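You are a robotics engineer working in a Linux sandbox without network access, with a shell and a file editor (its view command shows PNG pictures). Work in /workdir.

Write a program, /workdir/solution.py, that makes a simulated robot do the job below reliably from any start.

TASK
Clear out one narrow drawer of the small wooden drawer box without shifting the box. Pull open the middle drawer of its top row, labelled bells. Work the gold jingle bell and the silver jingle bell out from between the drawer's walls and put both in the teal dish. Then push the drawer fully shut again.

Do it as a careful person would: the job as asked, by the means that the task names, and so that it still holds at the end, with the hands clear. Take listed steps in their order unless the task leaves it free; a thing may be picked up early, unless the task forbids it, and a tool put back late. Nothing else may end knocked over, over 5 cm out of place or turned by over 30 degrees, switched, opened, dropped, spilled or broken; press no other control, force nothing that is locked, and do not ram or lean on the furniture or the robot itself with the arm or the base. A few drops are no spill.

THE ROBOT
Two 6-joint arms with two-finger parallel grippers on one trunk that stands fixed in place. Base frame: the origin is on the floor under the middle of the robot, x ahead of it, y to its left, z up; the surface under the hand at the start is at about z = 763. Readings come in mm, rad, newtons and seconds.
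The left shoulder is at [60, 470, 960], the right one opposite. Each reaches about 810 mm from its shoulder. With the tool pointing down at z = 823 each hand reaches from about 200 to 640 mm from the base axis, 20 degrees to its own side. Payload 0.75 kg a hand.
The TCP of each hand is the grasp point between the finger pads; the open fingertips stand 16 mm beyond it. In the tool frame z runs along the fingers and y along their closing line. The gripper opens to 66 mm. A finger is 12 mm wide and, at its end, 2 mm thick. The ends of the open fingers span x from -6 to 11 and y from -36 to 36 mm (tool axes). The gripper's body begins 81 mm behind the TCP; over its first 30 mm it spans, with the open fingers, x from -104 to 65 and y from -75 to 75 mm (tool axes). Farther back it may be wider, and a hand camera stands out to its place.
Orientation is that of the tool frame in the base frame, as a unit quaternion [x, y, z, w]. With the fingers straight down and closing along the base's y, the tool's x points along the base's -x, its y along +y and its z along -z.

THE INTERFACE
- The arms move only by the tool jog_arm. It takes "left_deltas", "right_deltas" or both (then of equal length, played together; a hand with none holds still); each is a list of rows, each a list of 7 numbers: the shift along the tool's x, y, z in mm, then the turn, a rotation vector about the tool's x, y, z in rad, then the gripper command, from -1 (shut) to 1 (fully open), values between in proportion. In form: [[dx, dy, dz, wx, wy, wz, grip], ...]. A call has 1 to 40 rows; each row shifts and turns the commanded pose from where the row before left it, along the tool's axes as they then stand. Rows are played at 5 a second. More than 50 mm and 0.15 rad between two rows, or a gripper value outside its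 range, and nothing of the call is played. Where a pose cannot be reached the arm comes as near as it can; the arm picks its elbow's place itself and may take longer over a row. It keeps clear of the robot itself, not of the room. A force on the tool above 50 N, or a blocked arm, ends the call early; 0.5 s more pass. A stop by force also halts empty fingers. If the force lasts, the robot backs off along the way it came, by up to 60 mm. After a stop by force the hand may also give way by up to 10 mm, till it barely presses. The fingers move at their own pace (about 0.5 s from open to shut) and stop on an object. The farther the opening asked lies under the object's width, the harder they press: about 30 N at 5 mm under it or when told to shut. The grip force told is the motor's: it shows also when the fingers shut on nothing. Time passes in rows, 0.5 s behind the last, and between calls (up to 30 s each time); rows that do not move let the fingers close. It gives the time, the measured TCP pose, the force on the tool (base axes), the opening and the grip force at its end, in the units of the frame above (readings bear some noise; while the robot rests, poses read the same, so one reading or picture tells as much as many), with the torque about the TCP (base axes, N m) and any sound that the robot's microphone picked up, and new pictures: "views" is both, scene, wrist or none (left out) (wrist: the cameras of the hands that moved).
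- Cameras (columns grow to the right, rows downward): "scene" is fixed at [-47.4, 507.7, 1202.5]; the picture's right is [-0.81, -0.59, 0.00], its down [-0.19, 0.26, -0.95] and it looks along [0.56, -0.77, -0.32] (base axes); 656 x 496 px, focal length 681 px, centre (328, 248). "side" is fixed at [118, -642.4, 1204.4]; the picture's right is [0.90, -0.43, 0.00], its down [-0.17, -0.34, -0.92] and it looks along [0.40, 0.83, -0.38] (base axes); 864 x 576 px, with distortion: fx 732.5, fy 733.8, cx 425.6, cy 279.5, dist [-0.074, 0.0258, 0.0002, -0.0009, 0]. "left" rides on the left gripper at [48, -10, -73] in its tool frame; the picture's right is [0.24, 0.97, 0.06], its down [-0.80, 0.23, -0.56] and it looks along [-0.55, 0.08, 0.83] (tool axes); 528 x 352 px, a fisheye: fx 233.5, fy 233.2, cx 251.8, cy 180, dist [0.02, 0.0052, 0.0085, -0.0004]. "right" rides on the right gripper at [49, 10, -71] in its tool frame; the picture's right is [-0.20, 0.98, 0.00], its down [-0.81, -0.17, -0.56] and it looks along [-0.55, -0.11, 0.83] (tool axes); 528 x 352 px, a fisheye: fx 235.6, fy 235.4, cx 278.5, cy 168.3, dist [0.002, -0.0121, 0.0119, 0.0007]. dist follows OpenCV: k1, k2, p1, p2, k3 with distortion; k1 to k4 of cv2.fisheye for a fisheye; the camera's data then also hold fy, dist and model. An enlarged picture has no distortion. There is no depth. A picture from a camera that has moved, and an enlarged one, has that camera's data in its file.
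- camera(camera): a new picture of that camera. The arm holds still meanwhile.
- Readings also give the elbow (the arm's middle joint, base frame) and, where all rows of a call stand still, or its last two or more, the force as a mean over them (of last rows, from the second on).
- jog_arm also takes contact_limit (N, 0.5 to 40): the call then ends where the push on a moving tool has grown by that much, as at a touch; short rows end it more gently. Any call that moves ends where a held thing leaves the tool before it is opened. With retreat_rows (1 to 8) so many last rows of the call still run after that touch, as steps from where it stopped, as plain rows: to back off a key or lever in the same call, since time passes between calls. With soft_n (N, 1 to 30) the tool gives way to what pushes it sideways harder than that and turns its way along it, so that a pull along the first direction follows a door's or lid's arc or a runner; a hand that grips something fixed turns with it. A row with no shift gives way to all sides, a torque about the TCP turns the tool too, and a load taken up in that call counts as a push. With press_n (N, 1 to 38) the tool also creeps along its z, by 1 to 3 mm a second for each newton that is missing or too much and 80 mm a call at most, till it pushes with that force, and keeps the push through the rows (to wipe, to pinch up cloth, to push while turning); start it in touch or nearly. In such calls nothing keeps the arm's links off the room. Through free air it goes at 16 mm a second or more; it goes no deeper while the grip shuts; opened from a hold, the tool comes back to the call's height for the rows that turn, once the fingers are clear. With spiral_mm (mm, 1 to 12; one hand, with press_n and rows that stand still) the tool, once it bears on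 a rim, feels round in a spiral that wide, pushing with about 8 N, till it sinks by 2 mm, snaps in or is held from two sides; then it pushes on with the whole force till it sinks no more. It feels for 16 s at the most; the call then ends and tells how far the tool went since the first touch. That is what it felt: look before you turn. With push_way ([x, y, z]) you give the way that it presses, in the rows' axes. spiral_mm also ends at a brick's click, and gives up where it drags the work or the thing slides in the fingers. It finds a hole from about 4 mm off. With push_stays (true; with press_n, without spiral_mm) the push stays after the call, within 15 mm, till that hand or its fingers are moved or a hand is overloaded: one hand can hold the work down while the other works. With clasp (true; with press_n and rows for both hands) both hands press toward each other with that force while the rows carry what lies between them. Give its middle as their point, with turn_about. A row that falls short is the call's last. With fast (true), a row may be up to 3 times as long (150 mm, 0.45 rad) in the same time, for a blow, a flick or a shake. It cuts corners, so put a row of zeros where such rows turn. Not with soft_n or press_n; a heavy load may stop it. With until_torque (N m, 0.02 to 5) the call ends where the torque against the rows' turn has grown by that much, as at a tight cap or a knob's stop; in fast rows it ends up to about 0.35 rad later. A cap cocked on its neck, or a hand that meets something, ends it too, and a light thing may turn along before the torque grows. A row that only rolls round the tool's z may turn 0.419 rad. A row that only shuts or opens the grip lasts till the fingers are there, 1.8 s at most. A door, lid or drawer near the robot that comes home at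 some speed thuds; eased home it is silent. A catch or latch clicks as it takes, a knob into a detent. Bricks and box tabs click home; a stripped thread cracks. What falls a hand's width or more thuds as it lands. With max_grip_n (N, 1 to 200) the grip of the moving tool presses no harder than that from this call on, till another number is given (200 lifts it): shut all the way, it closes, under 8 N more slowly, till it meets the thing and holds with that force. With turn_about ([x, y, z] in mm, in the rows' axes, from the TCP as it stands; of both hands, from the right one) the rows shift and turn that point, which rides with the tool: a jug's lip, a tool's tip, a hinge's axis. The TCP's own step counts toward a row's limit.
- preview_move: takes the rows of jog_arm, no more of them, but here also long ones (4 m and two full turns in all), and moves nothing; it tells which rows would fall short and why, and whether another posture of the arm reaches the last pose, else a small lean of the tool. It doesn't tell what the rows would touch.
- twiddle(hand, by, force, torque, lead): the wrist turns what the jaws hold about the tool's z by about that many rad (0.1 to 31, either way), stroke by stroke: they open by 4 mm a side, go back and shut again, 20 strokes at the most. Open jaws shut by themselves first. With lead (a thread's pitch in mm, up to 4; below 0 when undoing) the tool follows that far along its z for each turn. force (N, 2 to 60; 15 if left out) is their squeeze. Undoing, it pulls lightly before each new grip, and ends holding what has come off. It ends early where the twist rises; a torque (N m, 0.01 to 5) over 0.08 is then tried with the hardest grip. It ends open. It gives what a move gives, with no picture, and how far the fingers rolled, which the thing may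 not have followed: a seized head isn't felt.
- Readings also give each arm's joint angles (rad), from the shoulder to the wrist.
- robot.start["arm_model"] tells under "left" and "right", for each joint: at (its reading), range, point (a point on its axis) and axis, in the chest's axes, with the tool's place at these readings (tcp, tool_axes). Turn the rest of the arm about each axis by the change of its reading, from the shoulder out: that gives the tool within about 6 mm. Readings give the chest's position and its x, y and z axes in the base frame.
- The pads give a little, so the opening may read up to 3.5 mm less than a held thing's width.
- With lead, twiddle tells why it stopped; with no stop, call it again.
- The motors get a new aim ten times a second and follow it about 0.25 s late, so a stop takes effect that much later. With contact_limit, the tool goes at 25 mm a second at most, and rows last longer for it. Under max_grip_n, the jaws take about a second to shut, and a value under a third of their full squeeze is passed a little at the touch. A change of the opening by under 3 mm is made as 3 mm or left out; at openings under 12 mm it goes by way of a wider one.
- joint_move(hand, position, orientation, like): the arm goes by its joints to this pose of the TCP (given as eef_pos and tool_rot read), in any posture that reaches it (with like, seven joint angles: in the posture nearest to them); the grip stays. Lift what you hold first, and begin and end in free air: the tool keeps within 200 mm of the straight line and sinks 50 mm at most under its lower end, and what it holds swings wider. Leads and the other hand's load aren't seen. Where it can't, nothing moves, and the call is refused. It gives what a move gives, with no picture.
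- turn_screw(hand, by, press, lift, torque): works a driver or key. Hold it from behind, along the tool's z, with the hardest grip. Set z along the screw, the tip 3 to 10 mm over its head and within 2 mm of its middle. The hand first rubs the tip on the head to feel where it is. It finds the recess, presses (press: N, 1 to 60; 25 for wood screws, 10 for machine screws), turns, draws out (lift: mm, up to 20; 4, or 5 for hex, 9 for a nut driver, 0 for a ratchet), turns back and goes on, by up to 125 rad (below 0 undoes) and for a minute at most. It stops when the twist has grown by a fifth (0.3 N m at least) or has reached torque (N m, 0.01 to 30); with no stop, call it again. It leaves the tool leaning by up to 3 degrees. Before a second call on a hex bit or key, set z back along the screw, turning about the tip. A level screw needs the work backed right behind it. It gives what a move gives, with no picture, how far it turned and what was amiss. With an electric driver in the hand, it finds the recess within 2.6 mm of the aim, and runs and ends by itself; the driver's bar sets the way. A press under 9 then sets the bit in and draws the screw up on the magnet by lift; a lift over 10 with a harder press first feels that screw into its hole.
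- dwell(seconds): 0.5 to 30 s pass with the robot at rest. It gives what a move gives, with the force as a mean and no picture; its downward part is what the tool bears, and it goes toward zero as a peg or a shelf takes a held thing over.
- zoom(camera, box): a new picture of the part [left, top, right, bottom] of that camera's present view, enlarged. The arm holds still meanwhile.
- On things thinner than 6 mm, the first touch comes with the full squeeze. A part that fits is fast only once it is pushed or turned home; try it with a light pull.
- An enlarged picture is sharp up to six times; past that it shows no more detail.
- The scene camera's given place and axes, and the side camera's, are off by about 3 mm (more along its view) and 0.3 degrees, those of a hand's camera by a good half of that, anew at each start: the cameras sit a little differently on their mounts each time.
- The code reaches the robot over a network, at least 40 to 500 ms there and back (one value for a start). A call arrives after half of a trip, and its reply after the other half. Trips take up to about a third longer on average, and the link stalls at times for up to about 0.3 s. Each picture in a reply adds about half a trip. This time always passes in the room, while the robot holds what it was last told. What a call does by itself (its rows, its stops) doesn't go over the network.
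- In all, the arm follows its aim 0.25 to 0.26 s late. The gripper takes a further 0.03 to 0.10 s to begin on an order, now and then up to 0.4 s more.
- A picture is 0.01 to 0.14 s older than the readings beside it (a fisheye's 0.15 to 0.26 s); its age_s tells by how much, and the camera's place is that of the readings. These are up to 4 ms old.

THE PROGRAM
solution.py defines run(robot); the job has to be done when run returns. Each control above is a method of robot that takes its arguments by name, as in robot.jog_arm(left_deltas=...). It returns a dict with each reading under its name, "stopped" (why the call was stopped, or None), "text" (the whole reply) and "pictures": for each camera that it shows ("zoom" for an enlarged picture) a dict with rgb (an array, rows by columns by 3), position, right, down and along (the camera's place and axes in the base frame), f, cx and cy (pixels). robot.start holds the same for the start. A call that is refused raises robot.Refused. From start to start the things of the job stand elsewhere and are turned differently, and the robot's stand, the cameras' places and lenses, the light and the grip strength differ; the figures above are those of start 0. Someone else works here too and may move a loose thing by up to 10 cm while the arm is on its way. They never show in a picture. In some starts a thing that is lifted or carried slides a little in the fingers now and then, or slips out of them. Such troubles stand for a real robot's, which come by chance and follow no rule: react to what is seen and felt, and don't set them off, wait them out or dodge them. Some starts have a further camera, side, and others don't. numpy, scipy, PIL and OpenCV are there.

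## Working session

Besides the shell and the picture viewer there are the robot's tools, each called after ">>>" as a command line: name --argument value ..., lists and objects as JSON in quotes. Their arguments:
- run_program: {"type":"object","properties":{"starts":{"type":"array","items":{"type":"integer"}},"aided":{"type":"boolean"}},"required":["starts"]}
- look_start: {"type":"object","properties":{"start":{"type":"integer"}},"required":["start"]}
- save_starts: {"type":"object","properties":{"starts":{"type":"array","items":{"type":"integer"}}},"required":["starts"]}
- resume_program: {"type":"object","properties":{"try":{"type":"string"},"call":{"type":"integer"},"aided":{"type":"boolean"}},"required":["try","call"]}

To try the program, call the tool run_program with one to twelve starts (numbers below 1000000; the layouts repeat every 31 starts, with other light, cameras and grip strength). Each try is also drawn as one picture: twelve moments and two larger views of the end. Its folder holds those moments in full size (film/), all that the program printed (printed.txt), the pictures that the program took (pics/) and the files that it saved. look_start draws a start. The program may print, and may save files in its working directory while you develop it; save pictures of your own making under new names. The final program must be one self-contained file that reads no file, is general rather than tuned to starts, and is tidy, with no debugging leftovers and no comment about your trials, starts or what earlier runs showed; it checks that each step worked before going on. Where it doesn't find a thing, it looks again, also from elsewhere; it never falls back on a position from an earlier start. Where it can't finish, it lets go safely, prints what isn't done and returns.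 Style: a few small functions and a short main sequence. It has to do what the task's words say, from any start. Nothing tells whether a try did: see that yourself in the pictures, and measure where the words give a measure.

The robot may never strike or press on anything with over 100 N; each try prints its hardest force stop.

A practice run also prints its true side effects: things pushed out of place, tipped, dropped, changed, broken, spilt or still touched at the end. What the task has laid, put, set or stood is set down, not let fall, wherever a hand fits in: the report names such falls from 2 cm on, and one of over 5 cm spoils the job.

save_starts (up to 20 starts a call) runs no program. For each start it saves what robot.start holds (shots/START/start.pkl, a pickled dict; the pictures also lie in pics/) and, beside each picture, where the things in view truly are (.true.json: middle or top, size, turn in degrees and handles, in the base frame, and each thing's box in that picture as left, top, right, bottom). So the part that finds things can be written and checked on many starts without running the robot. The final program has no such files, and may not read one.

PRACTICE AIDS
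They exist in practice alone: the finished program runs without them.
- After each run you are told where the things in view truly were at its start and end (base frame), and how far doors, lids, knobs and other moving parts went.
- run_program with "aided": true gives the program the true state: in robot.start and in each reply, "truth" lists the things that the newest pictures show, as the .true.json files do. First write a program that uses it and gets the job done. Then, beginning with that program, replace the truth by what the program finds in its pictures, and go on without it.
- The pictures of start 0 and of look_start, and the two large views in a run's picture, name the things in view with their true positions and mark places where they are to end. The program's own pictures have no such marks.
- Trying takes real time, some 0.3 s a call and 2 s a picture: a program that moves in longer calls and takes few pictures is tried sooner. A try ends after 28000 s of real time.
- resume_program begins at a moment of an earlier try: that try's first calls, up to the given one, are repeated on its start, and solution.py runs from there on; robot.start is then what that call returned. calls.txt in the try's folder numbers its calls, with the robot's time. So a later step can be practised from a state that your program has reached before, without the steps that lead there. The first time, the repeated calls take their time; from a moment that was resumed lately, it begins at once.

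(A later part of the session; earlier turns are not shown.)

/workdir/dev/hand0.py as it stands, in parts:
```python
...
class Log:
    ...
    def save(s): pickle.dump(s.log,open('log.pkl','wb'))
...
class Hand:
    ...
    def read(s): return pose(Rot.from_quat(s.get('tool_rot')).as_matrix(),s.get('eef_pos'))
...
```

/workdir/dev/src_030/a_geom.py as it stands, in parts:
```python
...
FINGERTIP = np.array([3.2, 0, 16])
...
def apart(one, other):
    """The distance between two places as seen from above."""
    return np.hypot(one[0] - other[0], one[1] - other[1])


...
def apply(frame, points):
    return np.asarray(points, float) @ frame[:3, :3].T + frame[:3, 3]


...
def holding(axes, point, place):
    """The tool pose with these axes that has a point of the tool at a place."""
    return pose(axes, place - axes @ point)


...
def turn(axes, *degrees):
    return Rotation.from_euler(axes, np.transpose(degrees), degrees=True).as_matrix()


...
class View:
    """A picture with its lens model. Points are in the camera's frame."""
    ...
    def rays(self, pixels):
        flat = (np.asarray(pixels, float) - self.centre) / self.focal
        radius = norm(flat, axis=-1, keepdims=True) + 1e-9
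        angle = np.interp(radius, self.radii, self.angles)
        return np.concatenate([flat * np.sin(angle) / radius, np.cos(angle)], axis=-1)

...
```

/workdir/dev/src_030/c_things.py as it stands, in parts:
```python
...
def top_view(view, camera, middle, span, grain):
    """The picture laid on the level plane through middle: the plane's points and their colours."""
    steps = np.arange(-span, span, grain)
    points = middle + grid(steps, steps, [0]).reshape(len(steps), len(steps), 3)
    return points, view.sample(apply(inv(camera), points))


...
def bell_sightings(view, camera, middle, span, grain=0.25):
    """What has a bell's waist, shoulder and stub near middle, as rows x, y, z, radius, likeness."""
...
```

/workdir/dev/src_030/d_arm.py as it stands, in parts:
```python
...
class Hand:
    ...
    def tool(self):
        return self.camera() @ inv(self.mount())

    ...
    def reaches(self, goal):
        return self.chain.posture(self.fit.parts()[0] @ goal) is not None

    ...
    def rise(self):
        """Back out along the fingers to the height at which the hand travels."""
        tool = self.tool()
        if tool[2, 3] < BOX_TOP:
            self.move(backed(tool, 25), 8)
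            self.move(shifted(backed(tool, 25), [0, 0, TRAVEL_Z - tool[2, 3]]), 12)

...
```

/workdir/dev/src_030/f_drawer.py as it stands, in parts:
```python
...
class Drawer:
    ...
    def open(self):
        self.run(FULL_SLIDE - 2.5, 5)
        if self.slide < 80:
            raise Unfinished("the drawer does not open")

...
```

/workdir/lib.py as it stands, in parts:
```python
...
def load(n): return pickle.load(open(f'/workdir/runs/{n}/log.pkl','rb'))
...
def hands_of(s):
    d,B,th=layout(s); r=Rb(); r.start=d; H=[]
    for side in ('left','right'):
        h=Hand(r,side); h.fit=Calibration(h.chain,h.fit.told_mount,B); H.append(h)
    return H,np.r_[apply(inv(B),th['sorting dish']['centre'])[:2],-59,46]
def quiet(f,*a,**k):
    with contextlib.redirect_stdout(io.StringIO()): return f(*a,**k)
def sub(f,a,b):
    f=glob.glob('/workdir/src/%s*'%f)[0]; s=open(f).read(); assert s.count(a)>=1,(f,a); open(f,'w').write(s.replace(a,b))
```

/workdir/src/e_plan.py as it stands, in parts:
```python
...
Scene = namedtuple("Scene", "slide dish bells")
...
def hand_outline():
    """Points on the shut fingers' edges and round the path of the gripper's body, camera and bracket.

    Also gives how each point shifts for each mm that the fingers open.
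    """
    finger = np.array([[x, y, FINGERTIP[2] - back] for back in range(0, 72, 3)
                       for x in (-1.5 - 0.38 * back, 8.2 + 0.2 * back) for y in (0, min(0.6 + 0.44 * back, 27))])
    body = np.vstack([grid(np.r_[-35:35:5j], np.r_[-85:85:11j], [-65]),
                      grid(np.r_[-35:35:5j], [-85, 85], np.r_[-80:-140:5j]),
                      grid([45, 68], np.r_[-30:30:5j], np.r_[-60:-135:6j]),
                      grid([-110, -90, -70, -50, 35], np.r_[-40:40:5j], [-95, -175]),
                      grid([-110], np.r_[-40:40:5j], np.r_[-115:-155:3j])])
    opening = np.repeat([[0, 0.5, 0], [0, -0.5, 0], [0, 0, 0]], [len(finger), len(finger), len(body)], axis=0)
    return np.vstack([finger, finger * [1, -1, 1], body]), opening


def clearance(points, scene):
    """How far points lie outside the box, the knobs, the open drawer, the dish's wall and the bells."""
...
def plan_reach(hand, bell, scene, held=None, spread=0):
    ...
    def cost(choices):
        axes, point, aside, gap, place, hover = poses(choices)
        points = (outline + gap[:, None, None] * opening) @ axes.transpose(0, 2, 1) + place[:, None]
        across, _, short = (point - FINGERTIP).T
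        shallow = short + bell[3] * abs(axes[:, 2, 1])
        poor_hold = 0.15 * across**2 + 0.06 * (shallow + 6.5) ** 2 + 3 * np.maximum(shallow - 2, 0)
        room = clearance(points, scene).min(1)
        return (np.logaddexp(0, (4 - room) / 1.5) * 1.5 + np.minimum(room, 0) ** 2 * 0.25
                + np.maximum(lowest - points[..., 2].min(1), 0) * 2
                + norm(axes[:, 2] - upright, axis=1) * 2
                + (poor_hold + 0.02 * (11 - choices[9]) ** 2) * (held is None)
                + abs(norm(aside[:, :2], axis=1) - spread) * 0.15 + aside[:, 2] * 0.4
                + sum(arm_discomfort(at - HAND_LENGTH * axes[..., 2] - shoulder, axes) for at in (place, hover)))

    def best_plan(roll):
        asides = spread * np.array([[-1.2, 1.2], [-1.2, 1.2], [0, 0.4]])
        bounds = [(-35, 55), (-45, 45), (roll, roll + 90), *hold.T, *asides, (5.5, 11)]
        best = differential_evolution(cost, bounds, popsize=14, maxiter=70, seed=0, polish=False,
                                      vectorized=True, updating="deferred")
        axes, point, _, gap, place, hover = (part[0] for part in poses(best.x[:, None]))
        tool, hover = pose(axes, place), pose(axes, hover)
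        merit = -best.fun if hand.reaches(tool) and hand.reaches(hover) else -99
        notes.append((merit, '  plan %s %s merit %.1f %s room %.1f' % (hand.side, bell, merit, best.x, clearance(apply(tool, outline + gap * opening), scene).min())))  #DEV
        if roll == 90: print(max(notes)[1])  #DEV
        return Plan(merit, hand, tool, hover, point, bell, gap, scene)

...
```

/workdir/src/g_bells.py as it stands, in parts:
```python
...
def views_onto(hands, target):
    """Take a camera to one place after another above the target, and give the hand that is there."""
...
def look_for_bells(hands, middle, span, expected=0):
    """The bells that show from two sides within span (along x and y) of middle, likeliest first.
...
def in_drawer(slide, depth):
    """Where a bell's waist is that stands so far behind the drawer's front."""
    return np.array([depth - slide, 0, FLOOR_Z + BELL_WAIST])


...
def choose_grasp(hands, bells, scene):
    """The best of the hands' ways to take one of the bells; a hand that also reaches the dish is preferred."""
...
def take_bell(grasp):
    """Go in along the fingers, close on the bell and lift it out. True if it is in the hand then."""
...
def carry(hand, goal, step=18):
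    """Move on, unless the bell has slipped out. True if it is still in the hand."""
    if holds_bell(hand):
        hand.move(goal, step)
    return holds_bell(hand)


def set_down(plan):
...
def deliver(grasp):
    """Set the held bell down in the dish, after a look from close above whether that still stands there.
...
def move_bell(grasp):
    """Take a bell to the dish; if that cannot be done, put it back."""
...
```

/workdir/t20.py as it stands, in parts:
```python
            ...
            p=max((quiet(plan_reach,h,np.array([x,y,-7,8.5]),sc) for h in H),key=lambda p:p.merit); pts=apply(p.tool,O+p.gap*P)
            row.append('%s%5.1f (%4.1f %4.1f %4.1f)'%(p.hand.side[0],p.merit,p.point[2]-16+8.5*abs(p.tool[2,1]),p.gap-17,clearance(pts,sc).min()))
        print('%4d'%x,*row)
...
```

View /workdir/v/m.png

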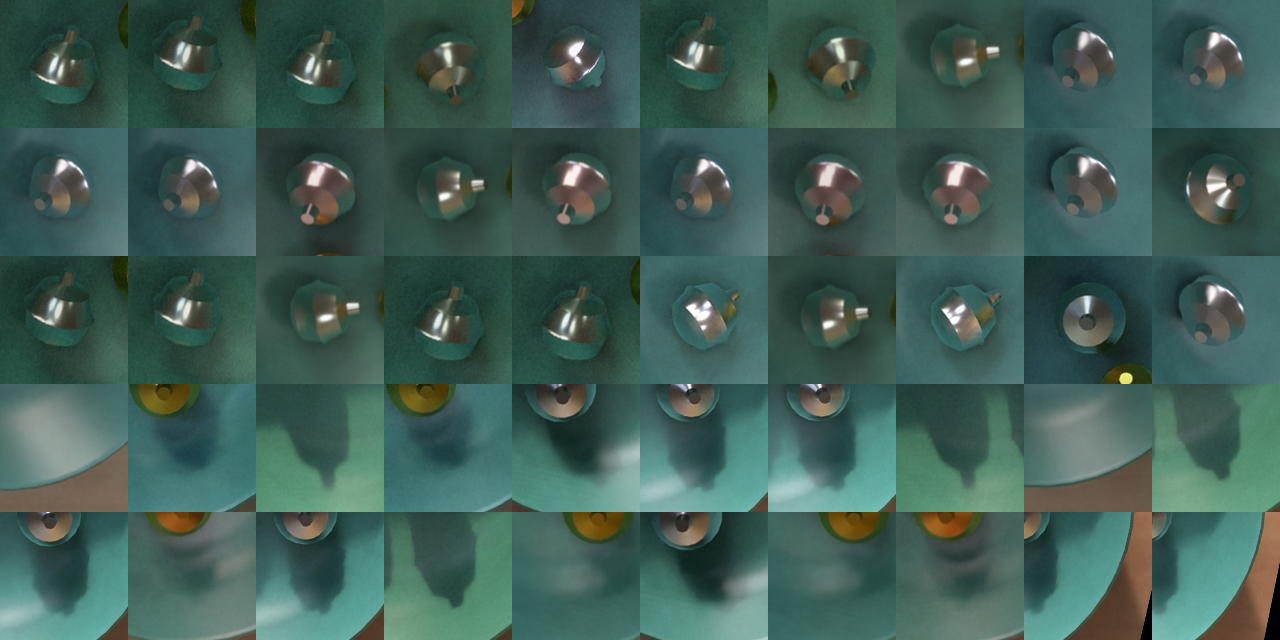

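```bash
cd /workdir; cat > t61.py <<'E'
from lib import *
from PIL import Image
Z=pickle.load(open('v/zooms.pkl','rb'))
rows=[]
def feats(v,cam,s):
    out=[]
    for h in (0,5.3):
        pts,col=top_view(v,cam,s[:3]+[0,0,h],16,0.25)
        L=np.log(cv2.GaussianBlur(col,(0,0),1.2)+8)
        for n in (16,20):
            c=L[64-n:64+n,64-n:64+n]; out+= [c.mean(2).std(), c.std((0,1)).max()]
    return out,col
for z in Z:
    v=View(z['pic']); cam=z['cam']; ray=cam[:3,:3]@v.rays(np.array(v.rgb.shape[1::-1])/2)
    hit=lambda h: cam[:3,3]+ray*(h-cam[2,3])/ray[2]
    if z['dish'] and apart(hit(-73.5),z['dish'][0])<25: kind,mid,span='dish',np.r_[z['dish'][0][:2],-73.5],(39,39)
    elif apart(hit(-7),[-30,0])<25: kind,mid,span='drawer',np.array([-28,0,-7.]),(58,36)
    else: kind,mid,span='table',hit(-78),(60,60)
    for s in bell_sightings(v,cam,mid,max(span)+12):
        if np.all(abs(s[:2]-mid[:2])<span) and s[4]>0.33 and (kind!='table' or s[0]<-15):
            d=[(apart(s,b),t) for b,t in z['bells'] if abs(b[2]-mid[2])<15]
            rows.append((kind,bool(d and min(d)[0]<7),min(d)[1] if d else 0,s[4],z['run'],*feats(v,cam,s)))
pickle.dump(rows,open('v/rows.pkl','wb'))
E
time python t61.py
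cat > t62.py <<'E'
import pickle,numpy as np
rows=pickle.load(open('v/rows.pkl','rb'))
for j in range(8):
  for full in (0.14,0.18,0.22):
    line='%d %.2f'%(j,full)
    for kind in('dish','drawer','table'):
        sc=lambda r:r[3]*min(1,r[5][j]/full)**0.5
        T=sorted(sc(r) for r in rows if r[0]==kind and r[1]); F=sorted(-sc(r) for r in rows if r[0]==kind and not r[1])
        line+=' | %s T %s F %s'%(kind,np.round(T[:3],2),-np.round(F[:3],2))
    print(line)
E
python t62.py
```

```text
0 0.14 | dish T [0.54 0.58 0.59] F [0.46 0.43 0.43] | drawer T [0.55 0.65 0.65] F [0.55 0.53 0.52] | table T [0.75 0.76 0.89] F [1.09 1.07 0.95]
0 0.18 | dish T [0.54 0.58 0.59] F [0.4  0.38 0.38] | drawer T [0.55 0.65 0.65] F [0.55 0.53 0.5 ] | table T [0.67 0.76 0.89] F [1.09 1.07 0.95]
0 0.22 | dish T [0.54 0.58 0.59] F [0.36 0.35 0.34] | drawer T [0.55 0.65 0.65] F [0.55 0.53 0.5 ] | table T [0.61 0.73 0.89] F [1.09 1.07 0.95]
1 0.14 | dish T [0.54 0.58 0.59] F [0.5 0.5 0.5] | drawer T [0.55 0.65 0.65] F [0.55 0.53 0.52] | table T [0.75 0.76 0.89] F [1.09 1.07 0.95]
1 0.18 | dish T [0.54 0.58 0.59] F [0.45 0.44 0.44] | drawer T [0.55 0.65 0.65] F [0.55 0.53 0.52] | table T [0.7  0.76 0.89] F [1.09 1.07 0.95]
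1 0.22 | dish T [0.54 0.58 0.59] F [0.41 0.4  0.4 ] | drawer T [0.55 0.65 0.65] F [0.55 0.53 0.5 ] | table T [0.63 0.76 0.89] F [1.09 1.07 0.95]
2 0.14 | dish T [0.54 0.58 0.59] F [0.55 0.46 0.44] | drawer T [0.55 0.65 0.65] F [0.55 0.53 0.52] | table T [0.75 0.76 0.89] F [1.09 1.07 0.95]
2 0.18 | dish T [0.54 0.58 0.59] F [0.5  0.46 0.39] | drawer T [0.55 0.65 0.65] F [0.55 0.53 0.52] | table T [0.74 0.76 0.89] F [1.09 1.07 0.95]
2 0.22 | dish T [0.54 0.58 0.59] F [0.45 0.42 0.35] | drawer T [0.55 0.65 0.65] F [0.55 0.53 0.5 ] | table T [0.67 0.73 0.89] F [1.09 1.07 0.95]
3 0.14 | dish T [0.54 0.58 0.59] F [0.55 0.53 0.53] | drawer T [0.55 0.65 0.65] F [0.55 0.53 0.52] | table T [0.75 0.76 0.89] F [1.09 1.07 0.95]
3 0.18 | dish T [0.54 0.58 0.59] F [0.53 0.47 0.47] | drawer T [0.55 0.65 0.65] F [0.55 0.53 0.52] | table T [0.75 0.76 0.89] F [1.09 1.07 0.95]
3 0.22 | dish T [0.54 0.58 0.59] F [0.48 0.46 0.43] | drawer T [0.55 0.65 0.65] F [0.55 0.53 0.52] | table T [0.69 0.75 0.89] F [1.09 1.07 0.95]
4 0.14 | dish T [0.54 0.58 0.59] F [0.55 0.46 0.43] | drawer T [0.55 0.65 0.65] F [0.55 0.53 0.5 ] | table T [0.75 0.76 0.89] F [1.09 1.07 0.95]
4 0.18 | dish T [0.54 0.58 0.59] F [0.49 0.44 0.38] | drawer T [0.55 0.65 0.65] F [0.55 0.53 0.5 ] | table T [0.75 0.76 0.89] F [1.09 1.07 0.95]
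4 0.22 | dish T [0.54 0.58 0.58] F [0.44 0.4  0.34] | drawer T [0.55 0.65 0.65] F [0.55 0.53 0.5 ] | table T [0.69 0.73 0.89] F [1.09 1.07 0.95]
5 0.14 | dish T [0.54 0.58 0.59] F [0.55 0.5  0.49] | drawer T [0.55 0.65 0.65] F [0.55 0.53 0.5 ] | table T [0.75 0.76 0.89] F [1.09 1.07 0.95]
5 0.18 | dish T [0.54 0.58 0.59] F [0.5  0.46 0.44] | drawer T [0.55 0.65 0.65] F [0.55 0.53 0.5 ] | table T [0.75 0.76 0.89] F [1.09 1.07 0.95]
5 0.22 | dish T [0.54 0.58 0.59] F [0.45 0.43 0.4 ] | drawer T [0.55 0.65 0.65] F [0.55 0.53 0.5 ] | table T [0.71 0.76 0.89] F [1.09 1.07 0.95]
6 0.14 | dish T [0.54 0.58 0.59] F [0.55 0.49 0.48] | drawer T [0.55 0.65 0.65] F [0.55 0.53 0.52] | table T [0.75 0.76 0.89] F [1.09 1.07 0.95]
6 0.18 | dish T [0.54 0.58 0.59] F [0.55 0.46 0.43] | drawer T [0.55 0.65 0.65] F [0.55 0.53 0.52] | table T [0.74 0.76 0.89] F [1.09 1.07 0.95]
6 0.22 | dish T [0.54 0.58 0.59] F [0.53 0.46 0.41] | drawer T [0.55 0.65 0.65] F [0.55 0.53 0.52] | table T [0.67 0.68 0.89] F [1.09 1.07 0.95]
7 0.14 | dish T [0.54 0.58 0.59] F [0.55 0.54 0.53] | drawer T [0.55 0.65 0.65] F [0.55 0.53 0.52] | table T [0.75 0.76 0.89] F [1.09 1.07 0.95]
7 0.18 | dish T [0.54 0.58 0.59] F [0.55 0.49 0.48] | drawer T [0.55 0.65 0.65] F [0.55 0.53 0.52] | table T [0.75 0.76 0.89] F [1.09 1.07 0.95]
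7 0.22 | dish T [0.54 0.58 0.59] F [0.55 0.46 0.44] | drawer T [0.55 0.65 0.65] F [0.55 0.53 0.52] | table T [0.69 0.72 0.89] F [1.09 1.07 0.95]
real	6m22.:00s
user	5m46.737s
sys	0m31.076s
```

```bash
cd /workdir
cat > t63.py <<'E'
import pickle,numpy as np,cv2
from PIL import Image
rows=pickle.load(open('v/rows.pkl','rb'))
sc=lambda r:r[3]*min(1,r[5][0]/0.2)**0.5
ims=[]
for kind in('dish','drawer','table'):
    T=sorted((r for r in rows if r[0]==kind and r[1]),key=sc)[:10]; F=sorted((r for r in rows if r[0]==kind and not r[1]),key=sc)[::-1][:10]
    print(kind,np.percentile([r[5][0] for r in rows if r[0]==kind and r[1]],[0,1,5,50]).round(2),[r[4] for r in F[:6]])
    for r in T+F:
        im=r[6].astype(np.uint8).copy(); cv2.putText(im,'%s %d %.2f'%(kind[:2],r[1],sc(r)),(2,12),0,0.45,(255,255,0),1); ims.append(im)
Image.fromarray(np.vstack([np.hstack(ims[i:i+10]) for i in range(0,60,10)])).save('v/m.png')
E
python t63.py
```

```text
dish [0.17 0.19 0.28 0.43] ['029_start4020', '029_start4018', '029_start4020', '028_start4003', '029_start4024', '029_start4024']
drawer [0.2  0.21 0.25 0.41] ['024_start3002', '024_start3002', '029_start4021', '028_start4013', '029_start4021', '027_start4002']
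table [0.15 0.17 0.21 0.39] ['022_start2029', '022_start2029', '022_start2029', '022_start2029', '022_start2037', '022_start2037']
```

View /workdir/v/m.png

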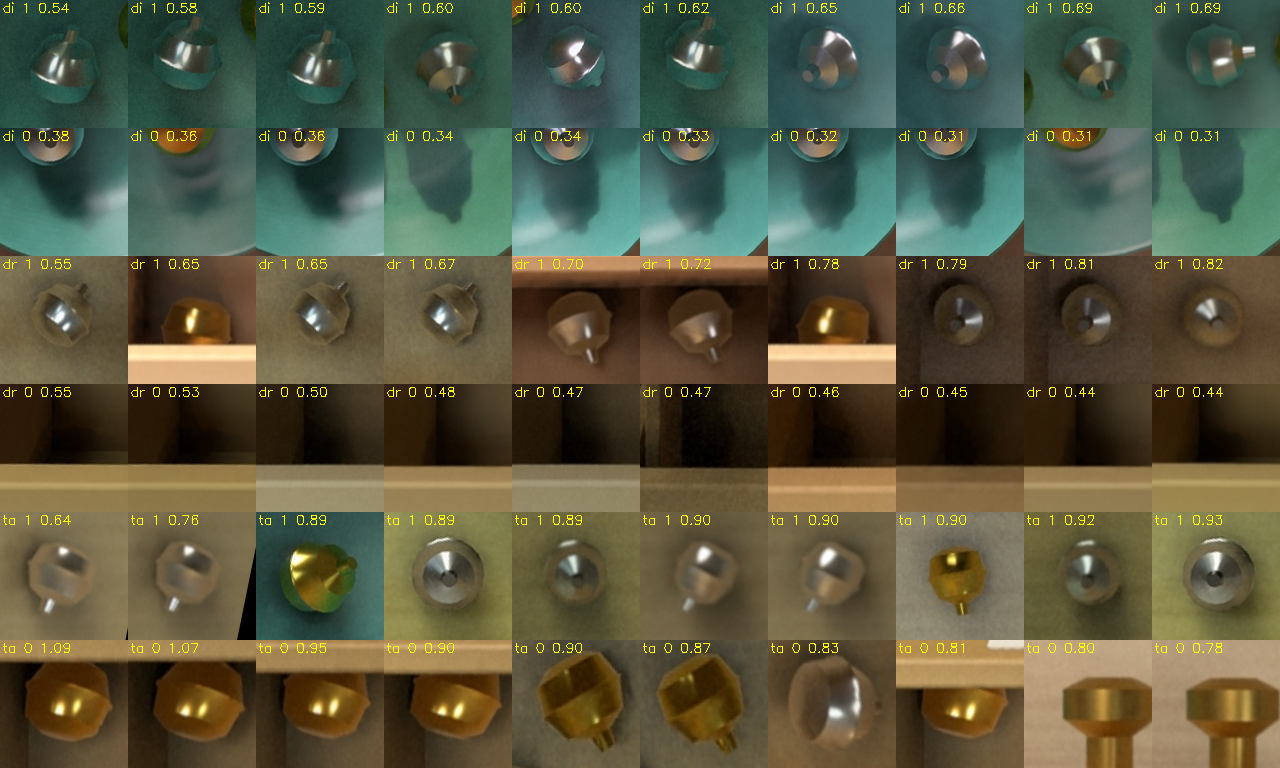

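```bash
cd /workdir; python - <<'E'
from ed import sub
sub('c','''def bell_sightings(view, camera, middle, span, grain=0.25):
    """What has a bell's waist, shoulder and stub near middle, as rows x, y, z, radius, likeness."""
''','''def glint(colours, size):
    """For each point, 1 where the brightness round it varies as on polished metal, and less as in a shadow."""
    brightness = np.log(cv2.GaussianBlur(colours, (0, 0), 1.2) + 8).mean(2)
    variance = cv2.blur(brightness**2, (size, size)) - cv2.blur(brightness, (size, size)) ** 2
    return np.clip(variance / 0.04, 0, 1) ** 0.25


def bell_sightings(view, camera, middle, span, grain=0.25):
    """What glints and has a bell's waist, shoulder and stub near middle, as rows x, y, z, radius, likeness."""
''')
sub('c','''    peaks = (likeness == maximum_filter(likeness, int(18 / grain))) & (likeness > 0.25)
''','''    peaks = (likeness == maximum_filter(likeness, int(18 / grain))) & (likeness > 0.25)
    likeness *= glint(colours, int(8 / grain))
''')
sub('g','likeness > 0.55','likeness > 0.52')
sub('e','''2 * bell[3] + choices[9], place''','''(2 * bell[3] + choices[9]) * (bell[3] > 0), place''')
E
sed -n 95,199p src/g_bells.py
cat > t64.py <<'E'
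from lib import *
O,P=hand_outline()
for s in map(int,sys.argv[1:]):
    H,dish=hands_of(s); sc=Scene(94,dish,[]); print('layout',s)
    for x in (-80,-15,0,8,16,23):
        row=[]
        for y in (-30,-22,22,30):
            g=max((quiet(plan_reach,h,np.array([x,y,-7,8.7]),sc) for h in H),key=lambda p:p.merit)
            p=max((quiet(plan_reach,h,np.array([x,y+np.sign(y)*6.5,-1,0]),sc) for h in H),key=lambda p:p.merit); pts=apply(p.tool,O+p.gap*P)
            row.append('%5.1f|%s%5.1f (%4.1f %4.1f r%4.1f y%.2f)'%(g.merit,p.hand.side[0],p.merit,p.point[0]-3.2,p.point[2]-16,clearance(pts,sc).min(),abs(p.tool[1,1])))
        print('%4d'%x,*row)
E
python t64.py 10 12 17
```

```text
def holds_bell(hand):
    return hand.gap == 0 and hand.reading("finger_gap") > 1.5


def short_of(plan, mm):
    return shifted(plan.tool, mm * unit((plan.hover - plan.tool)[:3, 3]))


def take_bell(grasp):
    """Go in along the fingers, close on the bell and lift it out. True if it is in the hand then."""
    hand = grasp.hand.take_turn()
    hand.gap = grasp.gap
    hand.move(grasp.hover)
    hand.sight_box()
    if (hand.settle(short_of(grasp, 28), 12, 3) and hand.settle(short_of(grasp, 12), 5, (1.5, 1.5, 3))
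            and hand.settle(grasp.tool, 3, 1.5) and not -6 < hand.grip(0) - 2 * grasp.bell[3] < 3):
        hand.grip(grasp.gap)
    rep(hand.robot)  #DEV
    hand.move(short_of(grasp, 20), 4)
    hand.settle(grasp.hover, 10, 8)
    rep(hand.robot)  #DEV
    return holds_bell(hand)


def carry(hand, goal, step=18):
    """Move on, unless the bell has slipped out. True if it is still in the hand."""
    if holds_bell(hand):
        hand.move(goal, step)
    return holds_bell(hand)


def set_down(plan):
    hand = plan.hand
    if carry(hand, short_of(plan, 14), 12) and carry(hand, plan.tool, 4):
        rep(hand.robot)  #DEV
        hand.grip(plan.gap)
        hand.move(short_of(plan, 20), 5)
    hand.move(plan.hover)
    rep(hand.robot)  #DEV


def deliver(grasp):
    """Set the held bell down in the dish, after a look from close above whether that still stands there.

    If this hand does not reach the dish, the bell goes to the passing place, to be taken anew.
    """
    hand, scene = grasp.hand, grasp.scene
    for _ in range(3):
        plan = plan_delivery(grasp, scene)
        if plan.merit < PASSING_MERIT:
            break
        if not (carry(hand, plan.hover) and carry(hand, short_of(plan, 45))):
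            return hand.move(plan.hover)
        dish = dish_sighting(hand.picture(), hand.camera(), scene.dish, scene.dish[3:])
        if dish is None and carry(hand, plan.hover):
            dish = find_dish([hand], scene.dish)
            carry(hand, plan.hover)
        if not holds_bell(hand) or apart(dish, scene.dish) < 9:
            return set_down(plan)
        carry(hand, plan.hover)
        shift = (dish - scene.dish) * [1, 1, 0, 0]
        scene = Scene(scene.slide, dish, [bell + shift * (bell[2] < FLOOR_Z) for bell in scene.bells])
    plan = plan_reach(hand, np.r_[passing_place(scene), grasp.bell[3]], scene, grasp)
    if plan.merit > LEAST_MERIT and carry(hand, plan.hover):
        set_down(plan)


def move_bell(grasp):
    """Take a bell to the dish; if that cannot be done, put it back."""
    print('## grasp', grasp.hand.side, grasp.bell, 'merit %.1f' % grasp.merit)  #DEV
    if take_bell(grasp):
        try:
            deliver(grasp)
        finally:
            grasp.hand.rise()
            if carry(grasp.hand, grasp.hover):
                set_down(grasp)


def clear_drawer(drawer):
    """Open the drawer and move bells until both are seen in the dish.

    Before a search of the table the emptied drawer is pushed most of the way in, so that it hides nothing.
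    """
    drawer.open()
    hands, dish, expected, emptied = drawer.hands, in_drawer(drawer.slide, 0), 0, False
    for _ in range(8):
        dish = find_dish(hands, dish)
        delivered = look_for_bells(hands, in_dish(dish), [dish[3] - 10] * 2, expected)
        if len(delivered) >= 2:
            return
        if not emptied:
            drawer.open()
            bells = look_for_bells(hands, in_drawer(drawer.slide, 66), (58, 36), 2 - len(delivered))[:2]
            emptied = not bells
        if emptied:
            drawer.run(AJAR_SLIDE, 8)
            bells = [search_table(hands, dish)]
        move_bell(choose_grasp(hands, bells, Scene(drawer.slide, dish, bells + delivered)))
        expected = len(delivered) + 1
    raise Unfinished("not both bells are in the dish")


layout 10
 -80 -12.3|l -4.4 ( 0.2 -3.8 r 1.3 y0.89)  -7.7|l -2.2 ( 1.0 -5.5 r 4.4 y0.89)  -6.3|r -1.6 ( 1.0 -5.6 r 5.0 y0.94) -12.2|r -3.9 (-0.0 -3.8 r 1.8 y0.91)
 -15  -8.2|l -4.2 (-0.1 -3.1 r 1.9 y0.92)  -6.1|l -1.2 ( 0.0 -5.5 r 6.1 y0.94)  -6.1|r -1.2 (-0.0 -5.6 r 5.8 y0.95)  -9.0|r -4.2 (-0.2 -3.0 r 2.0 y0.91)
   0 -11.6|l -4.8 (-0.1 -5.2 r 0.6 y0.92)  -6.9|l -3.0 ( 0.6 -4.0 r 3.3 y0.96)  -6.9|r -3.0 ( 0.6 -4.3 r 3.1 y0.96) -13.2|r -4.8 (-0.1 -5.1 r 0.6 y0.92)
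   8 -13.1|r -6.1 ( 0.7 -3.3 r 0.3 y0.92)  -7.6|l -4.7 ( 0.0 -4.7 r 1.1 y0.95)  -8.8|r -4.7 ( 0.0 -4.7 r 1.1 y0.95) -17.0|r -7.3 ( 0.9 -2.2 r-0.6 y0.93)
  16 -20.6|r-10.5 ( 1.5  0.3 r-1.3 y0.92) -11.3|l -6.6 ( 0.8 -2.8 r-0.1 y0.96) -14.5|r -7.7 ( 1.9 -3.0 r-0.8 y0.97) -20.8|r-12.9 ( 2.8  0.3 r-2.3 y0.94)
  23 -24.1|l-18.0 ( 3.5  1.8 r-3.5 y0.93) -21.7|r-12.8 ( 3.5 -0.5 r-2.2 y0.97) -21.4|l-13.9 ( 2.7  0.7 r-2.4 y0.98) -28.1|l-19.4 ( 3.3  1.9 r-3.9 y0.96)
layout 12
 -80 -21.1|l -4.6 ( 0.1 -3.0 r 1.5 y0.85)  -8.8|l -2.9 ( 1.3 -4.9 r 3.7 y0.87) -10.8|r -4.1 ( 1.5 -4.2 r 2.5 y0.85) -13.4|r -5.2 ( 0.3 -3.1 r 1.2 y0.83)
 -15  -9.0|l -4.2 (-0.1 -3.1 r 1.9 y0.91)  -6.3|l -1.3 (-0.2 -5.4 r 6.4 y0.94)  -6.5|r -1.6 (-0.0 -4.8 r 5.7 y0.88)  -8.2|r -4.2 (-0.2 -2.8 r 2.1 y0.91)
   0 -11.5|l -4.8 (-0.2 -5.1 r 0.6 y0.92)  -6.9|l -3.0 ( 0.4 -4.1 r 3.2 y0.96)  -6.9|r -3.1 ( 0.5 -3.7 r 3.4 y0.96) -11.6|r -4.9 (-0.1 -5.1 r 0.6 y0.92)
   8 -17.1|l -6.1 ( 0.6 -3.2 r 0.2 y0.92)  -7.6|l -4.7 ( 0.1 -4.7 r 1.1 y0.95)  -7.6|r -4.7 ( 0.0 -4.7 r 1.1 y0.95) -13.1|r -6.1 ( 0.7 -3.2 r 0.3 y0.92)
  16 -20.6|l-10.5 ( 1.5  0.4 r-1.3 y0.92) -11.3|l -6.6 ( 0.9 -3.0 r-0.2 y0.96) -11.3|r -6.6 ( 0.7 -2.8 r-0.2 y0.96) -20.3|r-10.5 ( 1.6  0.0 r-1.4 y0.92)
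  23 -24.1|r-20.9 ( 1.5 -2.1 r-5.7 y0.97) -23.5|l-12.8 ( 3.3 -0.7 r-2.3 y0.97) -21.1|r-13.4 ( 3.4  1.8 r-1.4 y0.98) -24.2|r-18.0 ( 3.4  2.0 r-3.4 y0.94)
layout 17
 -80 -20.2|l -3.9 ( 0.2 -3.6 r 1.9 y0.92)  -6.3|l -1.6 ( 0.9 -5.6 r 4.9 y0.94)  -6.3|l -1.6 ( 0.9 -5.7 r 4.9 y0.94) -12.2|l -3.9 ( 0.1 -3.6 r 1.9 y0.91)
 -15  -7.9|l -4.2 (-0.3 -3.2 r 1.8 y0.91)  -6.2|l -1.2 ( 0.0 -5.7 r 5.7 y0.95)  -6.8|l -1.3 ( 0.2 -5.4 r 5.4 y0.04)  -8.5|l -4.8 ( 0.2 -2.7 r 1.3 y0.88)
   0 -11.6|l -4.8 ( 0.0 -5.1 r 0.6 y0.92)  -6.9|l -3.0 ( 0.5 -4.1 r 3.3 y0.96)  -7.5|l -3.1 ( 0.6 -4.0 r 3.1 y0.96) -18.8|l -6.7 (-0.1 -2.5 r-0.4 y0.94)
   8 -13.2|l -6.1 ( 0.6 -3.2 r 0.3 y0.92)  -7.6|l -4.6 (-0.0 -4.7 r 1.1 y0.95) -11.0|l -5.8 ( 1.4 -3.2 r 0.4 y0.97) -23.6|l -9.0 ( 2.5 -2.1 r-1.3 y0.94)
  16 -21.0|l-10.5 ( 1.7  0.5 r-1.2 y0.93) -11.3|l -6.7 ( 1.2 -3.1 r-0.1 y0.96) -18.8|l-13.4 ( 3.3  0.3 r-2.4 y0.98) -27.4|l-20.0 ( 3.5 -0.2 r-4.8 y0.93)
  23 -24.1|l-18.0 ( 3.5  2.0 r-3.4 y0.94) -20.3|l-13.0 ( 3.5 -0.6 r-2.3 y0.97) -26.7|l-23.8 ( 2.4 -2.3 r-6.4 y1.00) -38.8|l-29.0 ( 3.5  1.6 r-6.7 y0.99)
```

```bash
cd /workdir; python - <<'E'
from ed import sub
sub('e','''(2 * bell[3] + choices[9]) * (bell[3] > 0), place''','''2 * bell[3] + choices[9], place''')
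sub('g','''    """Take a bell to the dish; if that cannot be done, put it back."""
''','''    """Take a bell to the dish; if that cannot be done, put it back. False if the fingers miss it."""
''')
sub('g','''    if take_bell(grasp):
        try:
            deliver(grasp)
        finally:
            grasp.hand.rise()
            if carry(grasp.hand, grasp.hover):
                set_down(grasp)
''','''    if not take_bell(grasp):
        return False
    try:
        deliver(grasp)
    finally:
        grasp.hand.rise()
        if carry(grasp.hand, grasp.hover):
            set_down(grasp)
    return True
''')
sub('g','''until both are seen in the dish.''','''until both have been lifted and are seen in the dish.''')
sub('g','''    hands, dish, expected, emptied = drawer.hands, in_drawer(drawer.slide, 0), 0, False
''','''    hands, dish, lifted, emptied = drawer.hands, in_drawer(drawer.slide, 0), 0, False
''')
sub('g','''[dish[3] - 10] * 2, expected)
        if len(delivered) >= 2:
''','''[dish[3] - 10] * 2, min(lifted, 2))
        if len(delivered) == 2:
''')
sub('g','''(58, 36), 2 - len(delivered))[:2]''','''(58, 36), 2 - len(delivered))''')
sub('g','''        move_bell(choose_grasp(hands, bells, Scene(drawer.slide, dish, bells + delivered)))
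        expected = len(delivered) + 1
''','''        lifted += move_bell(choose_grasp(hands, bells, Scene(drawer.slide, dish, bells + delivered)))
''')
E
sed -n 1,62p src/g_bells.py
cat > t65.py <<'E'
import lib
from lib import *
base=open('src/e_plan.py').read()
V={'now':[], 'more':[('popsize=14, maxiter=70','popsize=20, maxiter=150')],
 'rand':[('popsize=14, maxiter=70','strategy="randtobest1bin", popsize=14, maxiter=100')],
 'pen':[('** 2 * 0.25','** 2 * 0.6')],
 'tight':[('np.r_[-85:85:11j], [-65]','np.r_[-80:80:11j], [-71]'),('[-85, 85]','[-80, 80]')],
 'tightpen':[('np.r_[-85:85:11j], [-65]','np.r_[-80:80:11j], [-71]'),('[-85, 85]','[-80, 80]'),('** 2 * 0.25','** 2 * 0.6')]}
for name,subs in V.items():
    s=base
    for a,b in subs: assert a in s; s=s.replace(a,b)
    g=dict(vars(lib)); exec(s,g); O,P=g['hand_outline'](); t=time.time()
    for L in (10,12):
        H,dish=hands_of(L); sc=Scene(94,dish,[]); row=[]
        for b in ([9,-29],[9,29],[0,30],[12,18],[16,24],[22,0],[22,15],[-80,-30]):
            p=max((quiet(g['plan_reach'],h,np.array([*b,-7,9.]),sc) for h in H),key=lambda p:p.merit); c=clearance(apply(p.tool,O+p.gap*P),sc)
            row.append('%s%5.1f (%4.1f %4.1f %4.1f)'%(p.hand.side[0],p.merit,p.point[2]-16+9*abs(p.tool[2,1]),c[:192].min(),c[192:].min()))
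        print('%-8s'%name,*row)
    print(time.time()-t)
E
python t65.py
```

```text
# ---------------------------------------------------------------- the bells

def views_onto(hands, target):
    """Take a camera to one place after another above the target, and give the hand that is there."""
    for offsets in (((-43, -12), (-43, 22), (-58, 38)), ((-80, 55), (-95, 85))):
        for hand in sorted(hands, key=lambda hand: norm(hand.shoulder() - target)):
            hand.gap = 0.0 if holds_bell(hand) else FULL_GAP
            for offset in offsets:
                eye = np.r_[target[:2], 0] + hand.own_side(*offset, TRAVEL_Z + 95)
                if hand.face(eye, target, -90 * hand.outward):
                    hand.sight_box()
                    yield hand


def look_for_bells(hands, middle, span, expected=0):
    """The bells that show from two sides within span (along x and y) of middle, likeliest first.

    While they are fewer than expected, the hands look from further sides.
    """
    corners = middle + grid([-1, 1], [-1, 1], [0]) * np.r_[np.add(span, 10), 0]
    sightings, matches, bells = [], [], []
    for looks, hand in zip(range(1, 7), views_onto(hands, middle)):
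        seen = bell_sightings(hand.close_up(corners), hand.camera(), middle, max(span) + 12)
        matches += [(one + other) / 2 for one, other in itertools.product(seen, sightings) if apart(one, other) < 4]
        sightings, bells = [*sightings, *seen], []
        for *bell, likeness in sorted(matches, key=lambda match: -match[4]):
            inside = np.all(abs(bell[:2] - middle[:2]) < span)
            if likeness > 0.52 and inside and all(apart(bell, other) > 12 for other in bells):
                bells.append(np.array(bell))
        if looks >= 2 and len(bells) >= expected:
            break
    print('  bells near', middle, *[str(b.round(2).tolist()) for b in matches]); rep(hands[0].robot)  #DEV
    return bells


def look_for_dish(hands, place):
    views = itertools.islice(views_onto(hands, np.r_[place[:2], TABLE_Z]), 2)
    sightings = (dish_sighting(hand.view, hand.camera(), place) for hand in views)
    return next((dish for dish in sightings if dish is not None), None)


def find_dish(hands, near):
    """Look for the dish, first near a place and then farther round, till it is seen from above."""
    places = sorted(grid([-150, 20], np.r_[-300:301:150]), key=lambda place: apart(place, near))
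    for place in [near[:2], *places]:
        dish = look_for_dish(hands, place)
        if dish is not None and apart(dish, place) > 40:
            dish = look_for_dish(hands, dish)
        if dish is not None:
            return dish
    raise Unfinished("the teal dish is nowhere to be seen")


def search_table(hands, dish):
    """Look over the table in front of the box, beginning near the dish, for a bell that has slipped away."""
    places = grid([-75, -185, -295], np.r_[-440:441:110], [TABLE_Z + BELL_WAIST])
    clear_of_trunk = apply(hands[0].fit.parts()[0], places)[:, 0] > 230
    for place in sorted(places[clear_of_trunk], key=lambda place: apart(place, dish)):
        for bell in look_for_bells(hands, place, (60, 60)):
            if apart(bell, dish) > dish[3] - 8:
                return bell
    raise Unfinished("a bell is nowhere to be seen")
now      r-13.0 ( 1.8 -1.7 -1.7) r-17.0 (-1.8 -4.7 -4.5) r-14.7 (-5.1 -4.1 -3.7) r -8.2 (-1.1 -0.6 -0.6) r-17.0 ( 0.9 -3.3 -3.3) l-10.4 (-0.4 -1.2 -1.0) r-14.7 ( 1.6 -2.5 -2.5) l-13.3 ( 2.0 -1.6  7.9)
now      l-17.0 (-1.3 -4.5 -4.4) r-13.0 ( 1.9 -1.6 -1.6) r-12.1 ( 1.5 -1.5 -1.3) r -7.6 (-1.0 -0.1 -0.1) r-13.2 ( 2.0 -2.0 -2.0) r-10.4 (-0.4 -1.2 -1.1) r-12.7 ( 1.9 -1.6 -1.6) r-21.0 (-4.6 -6.3 24.5)
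49.57466268539429
more     l-12.9 ( 2.0 -1.6 -1.6) r-17.4 (-3.0 -4.9 -4.6) r-13.7 ( 2.0 -2.2 -2.2) r -8.2 (-1.5 -0.8 -0.8) r-17.0 ( 1.2 -3.1 -3.2) l-10.3 (-0.4 -1.2 -1.1) r-14.8 ( 1.3 -2.8 -2.8) r-20.2 (-6.0 -6.3 26.2)
more     l-13.0 ( 1.9 -1.6 -1.6) r-13.0 ( 1.9 -1.7 -1.6) r-12.1 ( 1.6 -1.4 -1.1) r -7.9 (-1.4 -0.2 -0.3) r-13.1 ( 2.0 -2.0 -2.0) l-10.3 (-0.4 -1.2 -1.0) r-12.7 ( 1.6 -1.8 -1.8) l-20.6 (-4.4 -6.1  7.3)
73.70924663543701
rand     l-13.0 ( 2.0 -1.6 -1.6) l-17.3 (-1.2 -4.5 -4.5) r-13.7 ( 2.0 -2.2 -2.2) r -8.2 (-1.1 -0.5 -0.4) r-17.0 ( 0.9 -3.3 -3.3) r-10.4 (-0.5 -1.4 -1.4) r-14.8 ( 1.6 -2.7 -2.7) l-13.3 ( 2.0 -1.5  8.4)
rand     l-13.6 ( 2.0 -1.6 -2.2) r-12.9 ( 1.9 -1.6 -1.6) r-12.1 ( 1.5 -1.5 -1.2) r -7.6 (-1.0 -0.2 -0.2) r-13.1 ( 2.0 -2.0 -2.0) l-10.4 (-0.3 -1.2 -1.1) r-12.7 ( 1.7 -1.8 -1.8) l-13.8 ( 2.0 -1.8  8.0)
57.05587840080261
pen      r-15.3 ( 2.0 -1.4 -2.2) l-24.5 (-1.2 -4.5 -4.5) r-15.2 ( 2.0 -2.2 -2.2) r -8.3 (-0.9 -0.5 -0.5) l-27.5 ( 0.7 -4.7 -4.3) l-11.0 ( 1.3 -0.6 -0.6) r-16.3 ( 2.0 -2.0 -2.0) l-14.1 ( 2.0 -1.6  7.8)
pen      l-24.9 ( 2.0 -4.2 -4.1) r-15.4 ( 2.0 -0.8 -2.1) r-12.7 ( 2.0 -1.3 -1.2) r -7.6 (-1.0 -0.0 -0.0) r-14.8 ( 2.0 -1.7 -2.0) r-11.5 ( 1.6 -0.8 -0.8) r-13.5 ( 1.9 -1.4 -1.4) l-14.9 ( 2.0 -1.7  9.0)
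52.500091552734375
tight    l-12.2 ( 1.8 -1.4 -1.4) r-16.4 (-2.6 -4.5 -3.6) r-13.1 ( 2.0 -1.5 -1.1) r -8.5 (-0.8 -0.4 -0.4) r-17.3 ( 1.3 -3.8 -3.8) r -8.3 (-2.0 -0.5  0.1) r-16.1 (-0.2 -3.4 -3.4) l-13.3 ( 2.0 -1.6  8.7)
tight    l-12.3 ( 2.0 -1.3 -1.3) r-12.4 ( 2.0 -1.4 -1.4) r-12.2 ( 1.4 -1.6 -1.4) r -7.7 (-2.0 -0.6 -0.6) r-12.9 ( 1.9 -1.9 -1.9) l -8.0 (-1.9 -0.2 -0.2) r-13.1 ( 2.0 -1.9 -2.0) l-20.6 (-4.5 -6.1 15.6)
49.54805517196655
tightpen l-12.7 ( 2.0 -1.2 -1.0) r-19.4 ( 2.0 -3.2 -2.8) r-13.8 ( 2.0 -1.4 -1.1) r -8.6 (-0.5 -0.2  0.0) r-22.5 ( 1.9 -3.7 -3.7) l -8.2 (-2.3 -0.5 -0.4) r-19.6 ( 2.0 -2.5 -2.5) l-14.1 ( 2.0 -1.5  8.6)
tightpen l-12.8 ( 2.0 -1.2 -0.8) r-12.6 ( 2.0 -1.0 -1.0) r-12.6 ( 1.8 -1.2 -1.1) r -7.9 (-2.0 -0.6 -0.6) r-13.9 ( 2.0 -1.7 -1.8) l -8.7 ( 0.3 -0.0 -0.0) r-14.3 ( 2.0 -1.5 -1.6) l-15.0 ( 2.0 -1.5  9.4)
50.5397527217865
```

```bash
cd /workdir; python - <<'E'
from ed import sub
sub('e','''best = differential_evolution(cost, bounds, popsize=14, maxiter=70, seed=0, polish=False,
                                      vectorized=True, updating="deferred")''','''best = differential_evolution(cost, bounds, strategy="randtobest1bin", popsize=14, maxiter=100, seed=0,
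                                      polish=False, vectorized=True, updating="deferred")''')
sub('g','''def look_for_bells(hands, middle, span, expected=0):
    """The bells that show from two sides within span (along x and y) of middle, likeliest first.

    While they are fewer than expected, the hands look from further sides.
    """''','''def look_for_bells(hands, middle, span, count, sides=6):
    """Up to count bells that show from two sides within span (along x and y) of middle, likeliest first.

    While they are fewer, the hands look from further sides.
    """''')
sub('g','''    sightings, matches, bells = [], [], []
    for looks, hand in zip(range(1, 7), views_onto(hands, middle)):
''','''    views, sightings, matches, bells = itertools.islice(views_onto(hands, middle), sides), [], [], []
    while len(bells) < count and (hand := next(views, None)):
''')
sub('g','''        if looks >= 2 and len(bells) >= expected:
            break
''','')
sub('g','''  #DEV
    return bells
''','''  #DEV
    return bells[:count]
''')
sub('g','look_for_bells(hands, place, (60, 60))','look_for_bells(hands, place, (60, 60), 2, sides=2)')
E
cat > t64.py <<'E'
import lib
from lib import *
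s=open('src/e_plan.py').read().replace('2 * bell[3] + choices[9], place','(2 * bell[3] + choices[9]) * (bell[3] > 0), place'); exec(s)
O,P=hand_outline()
for s in map(int,sys.argv[1:]):
    H,dish=hands_of(s); sc=Scene(94,dish,[]); print('layout',s)
    for x in (-80,0,9,16,22):
        row=[]
        for y in (-30,-22,30):
            inw=np.array([0,-np.sign(y),0])
            p=max((quiet(plan_reach,h,np.r_[[x,y,0]-5.5*inw,0],sc) for h in H),key=lambda p:p.merit)
            room=lambda T: clearance(apply(T,O),sc).min()
            tip=apply(p.tool,FINGERTIP)
            ends=[holding(turn('XYZ',-np.sign(y)*a,0,0)@p.tool[:3,:3],FINGERTIP,tip+14*inw) for a in (0,6,12,18)]
            row.append('%s%5.1f tip %s r%4.1f |'%(p.hand.side[0],p.merit,tip-[x,y,0],room(p.tool))+''.join('%5.1f%s'%(room(e),' ' if p.hand.reaches(e) else 'X') for e in ends))
        print('%4d'%x,*row)
E
python t64.py 10 12
```

```text
layout 10
 -80 l -3.7 tip [-0.5 -7.3 -3.4] r 2.1 |  2.1   2.4   2.5X  2.7X l -2.1 tip [-0.2 -8.1 -4.9] r 4.6 |  4.6   4.6   4.6X  4.6X r -3.1 tip [-1.   7.4 -4.1] r 2.5 |  2.9   3.1   3.1   3.2 
   0 l -4.6 tip [ 1.9 -7.5 -4.3] r 0.8 | -0.8   0.7   0.2  -0.3X r -2.8 tip [ 1.7 -6.5 -3.9] r 3.5 |  3.5   2.8   2.1   2.1  r -4.6 tip [ 2.   7.5 -4.3] r 0.8 | -0.8   0.5   0.0  -0.5 
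   9 l -6.0 tip [ 1.5 -7.  -3.1] r 0.2 | -1.4  -3.6  -6.7  -0.8  l -4.9 tip [ 2.1 -6.6 -3.2] r 1.1 | -1.1  -4.2   0.3  -0.8  r -7.1 tip [ 0.   6.4 -2.6] r-0.4 | -2.2  -1.4  -2.2  -3.0 
  16 r -9.7 tip [-1.3 -5.7 -1. ] r-0.9 | -2.6  -4.6  -6.6  -3.5  r -6.4 tip [ 1.4 -6.5 -3.3] r-0.1 | -0.8  -3.4  -3.5  -3.5  r-12.4 tip [-2.2  5.5 -1.3] r-2.1 | -3.6  -4.1  -4.2  -5.1 
  22 l-16.1 tip [-2.9 -5.7 -1.9] r-3.3 | -5.2  -6.5  -5.4  -6.6  l-12.2 tip [-2.7 -5.5 -1.9] r-1.6 | -1.8  -4.6  -4.0  -5.4X l-20.5 tip [ 1.1  6.2 -3.3] r-5.7 | -6.8  -6.8  -7.0  -6.5 
layout 12
 -80 l -4.0 tip [-0.2 -7.4 -3.1] r 2.1 |  2.1   2.4   2.4X  2.4X l -2.7 tip [ 0.3 -8.1 -4.7] r 3.8 |  3.8   3.8   3.8X  3.8X r -4.6 tip [ 0.1  7.6 -3.3] r 1.7 |  1.7   1.8   1.8X  1.8X
   0 l -4.6 tip [ 2.1 -7.5 -4.3] r 0.8 | -0.8   0.7   0.2  -0.3X l -2.8 tip [ 1.9 -6.5 -3.9] r 3.5 |  3.5   2.8   2.1   2.1X r -4.7 tip [ 2.3  7.5 -4.2] r 0.8 | -0.8   0.8   0.3X -0.2X
   9 l -6.0 tip [ 1.6 -6.9 -2.9] r 0.2 | -1.5  -3.7  -5.8  -1.0  l -4.9 tip [ 1.9 -6.6 -3.2] r 1.1 | -1.1  -4.2   0.3  -0.8X r -6.0 tip [ 1.4  6.9 -3. ] r 0.3 | -1.3  -3.6  -6.3  -0.7 
  16 l -9.7 tip [-1.3 -5.5 -0.6] r-0.8 | -2.6  -4.6  -4.3  -4.4  l -6.5 tip [ 1.4 -6.5 -3.3] r-0.2 | -0.8  -3.4  -3.5  -3.5  r -9.8 tip [-0.8  5.7 -0.9] r-1.2 | -2.9  -4.9  -6.3  -3.9 
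  22 l-16.1 tip [-2.7 -5.7 -1.9] r-3.4 | -5.3  -6.5  -5.5  -6.7  l-12.2 tip [-2.  -5.6 -2.9] r-1.9 | -1.9  -4.9  -4.7  -6.1X r-16.1 tip [-2.9  5.7 -1.9] r-3.3 | -5.3  -6.5  -5.4  -6.6X
```

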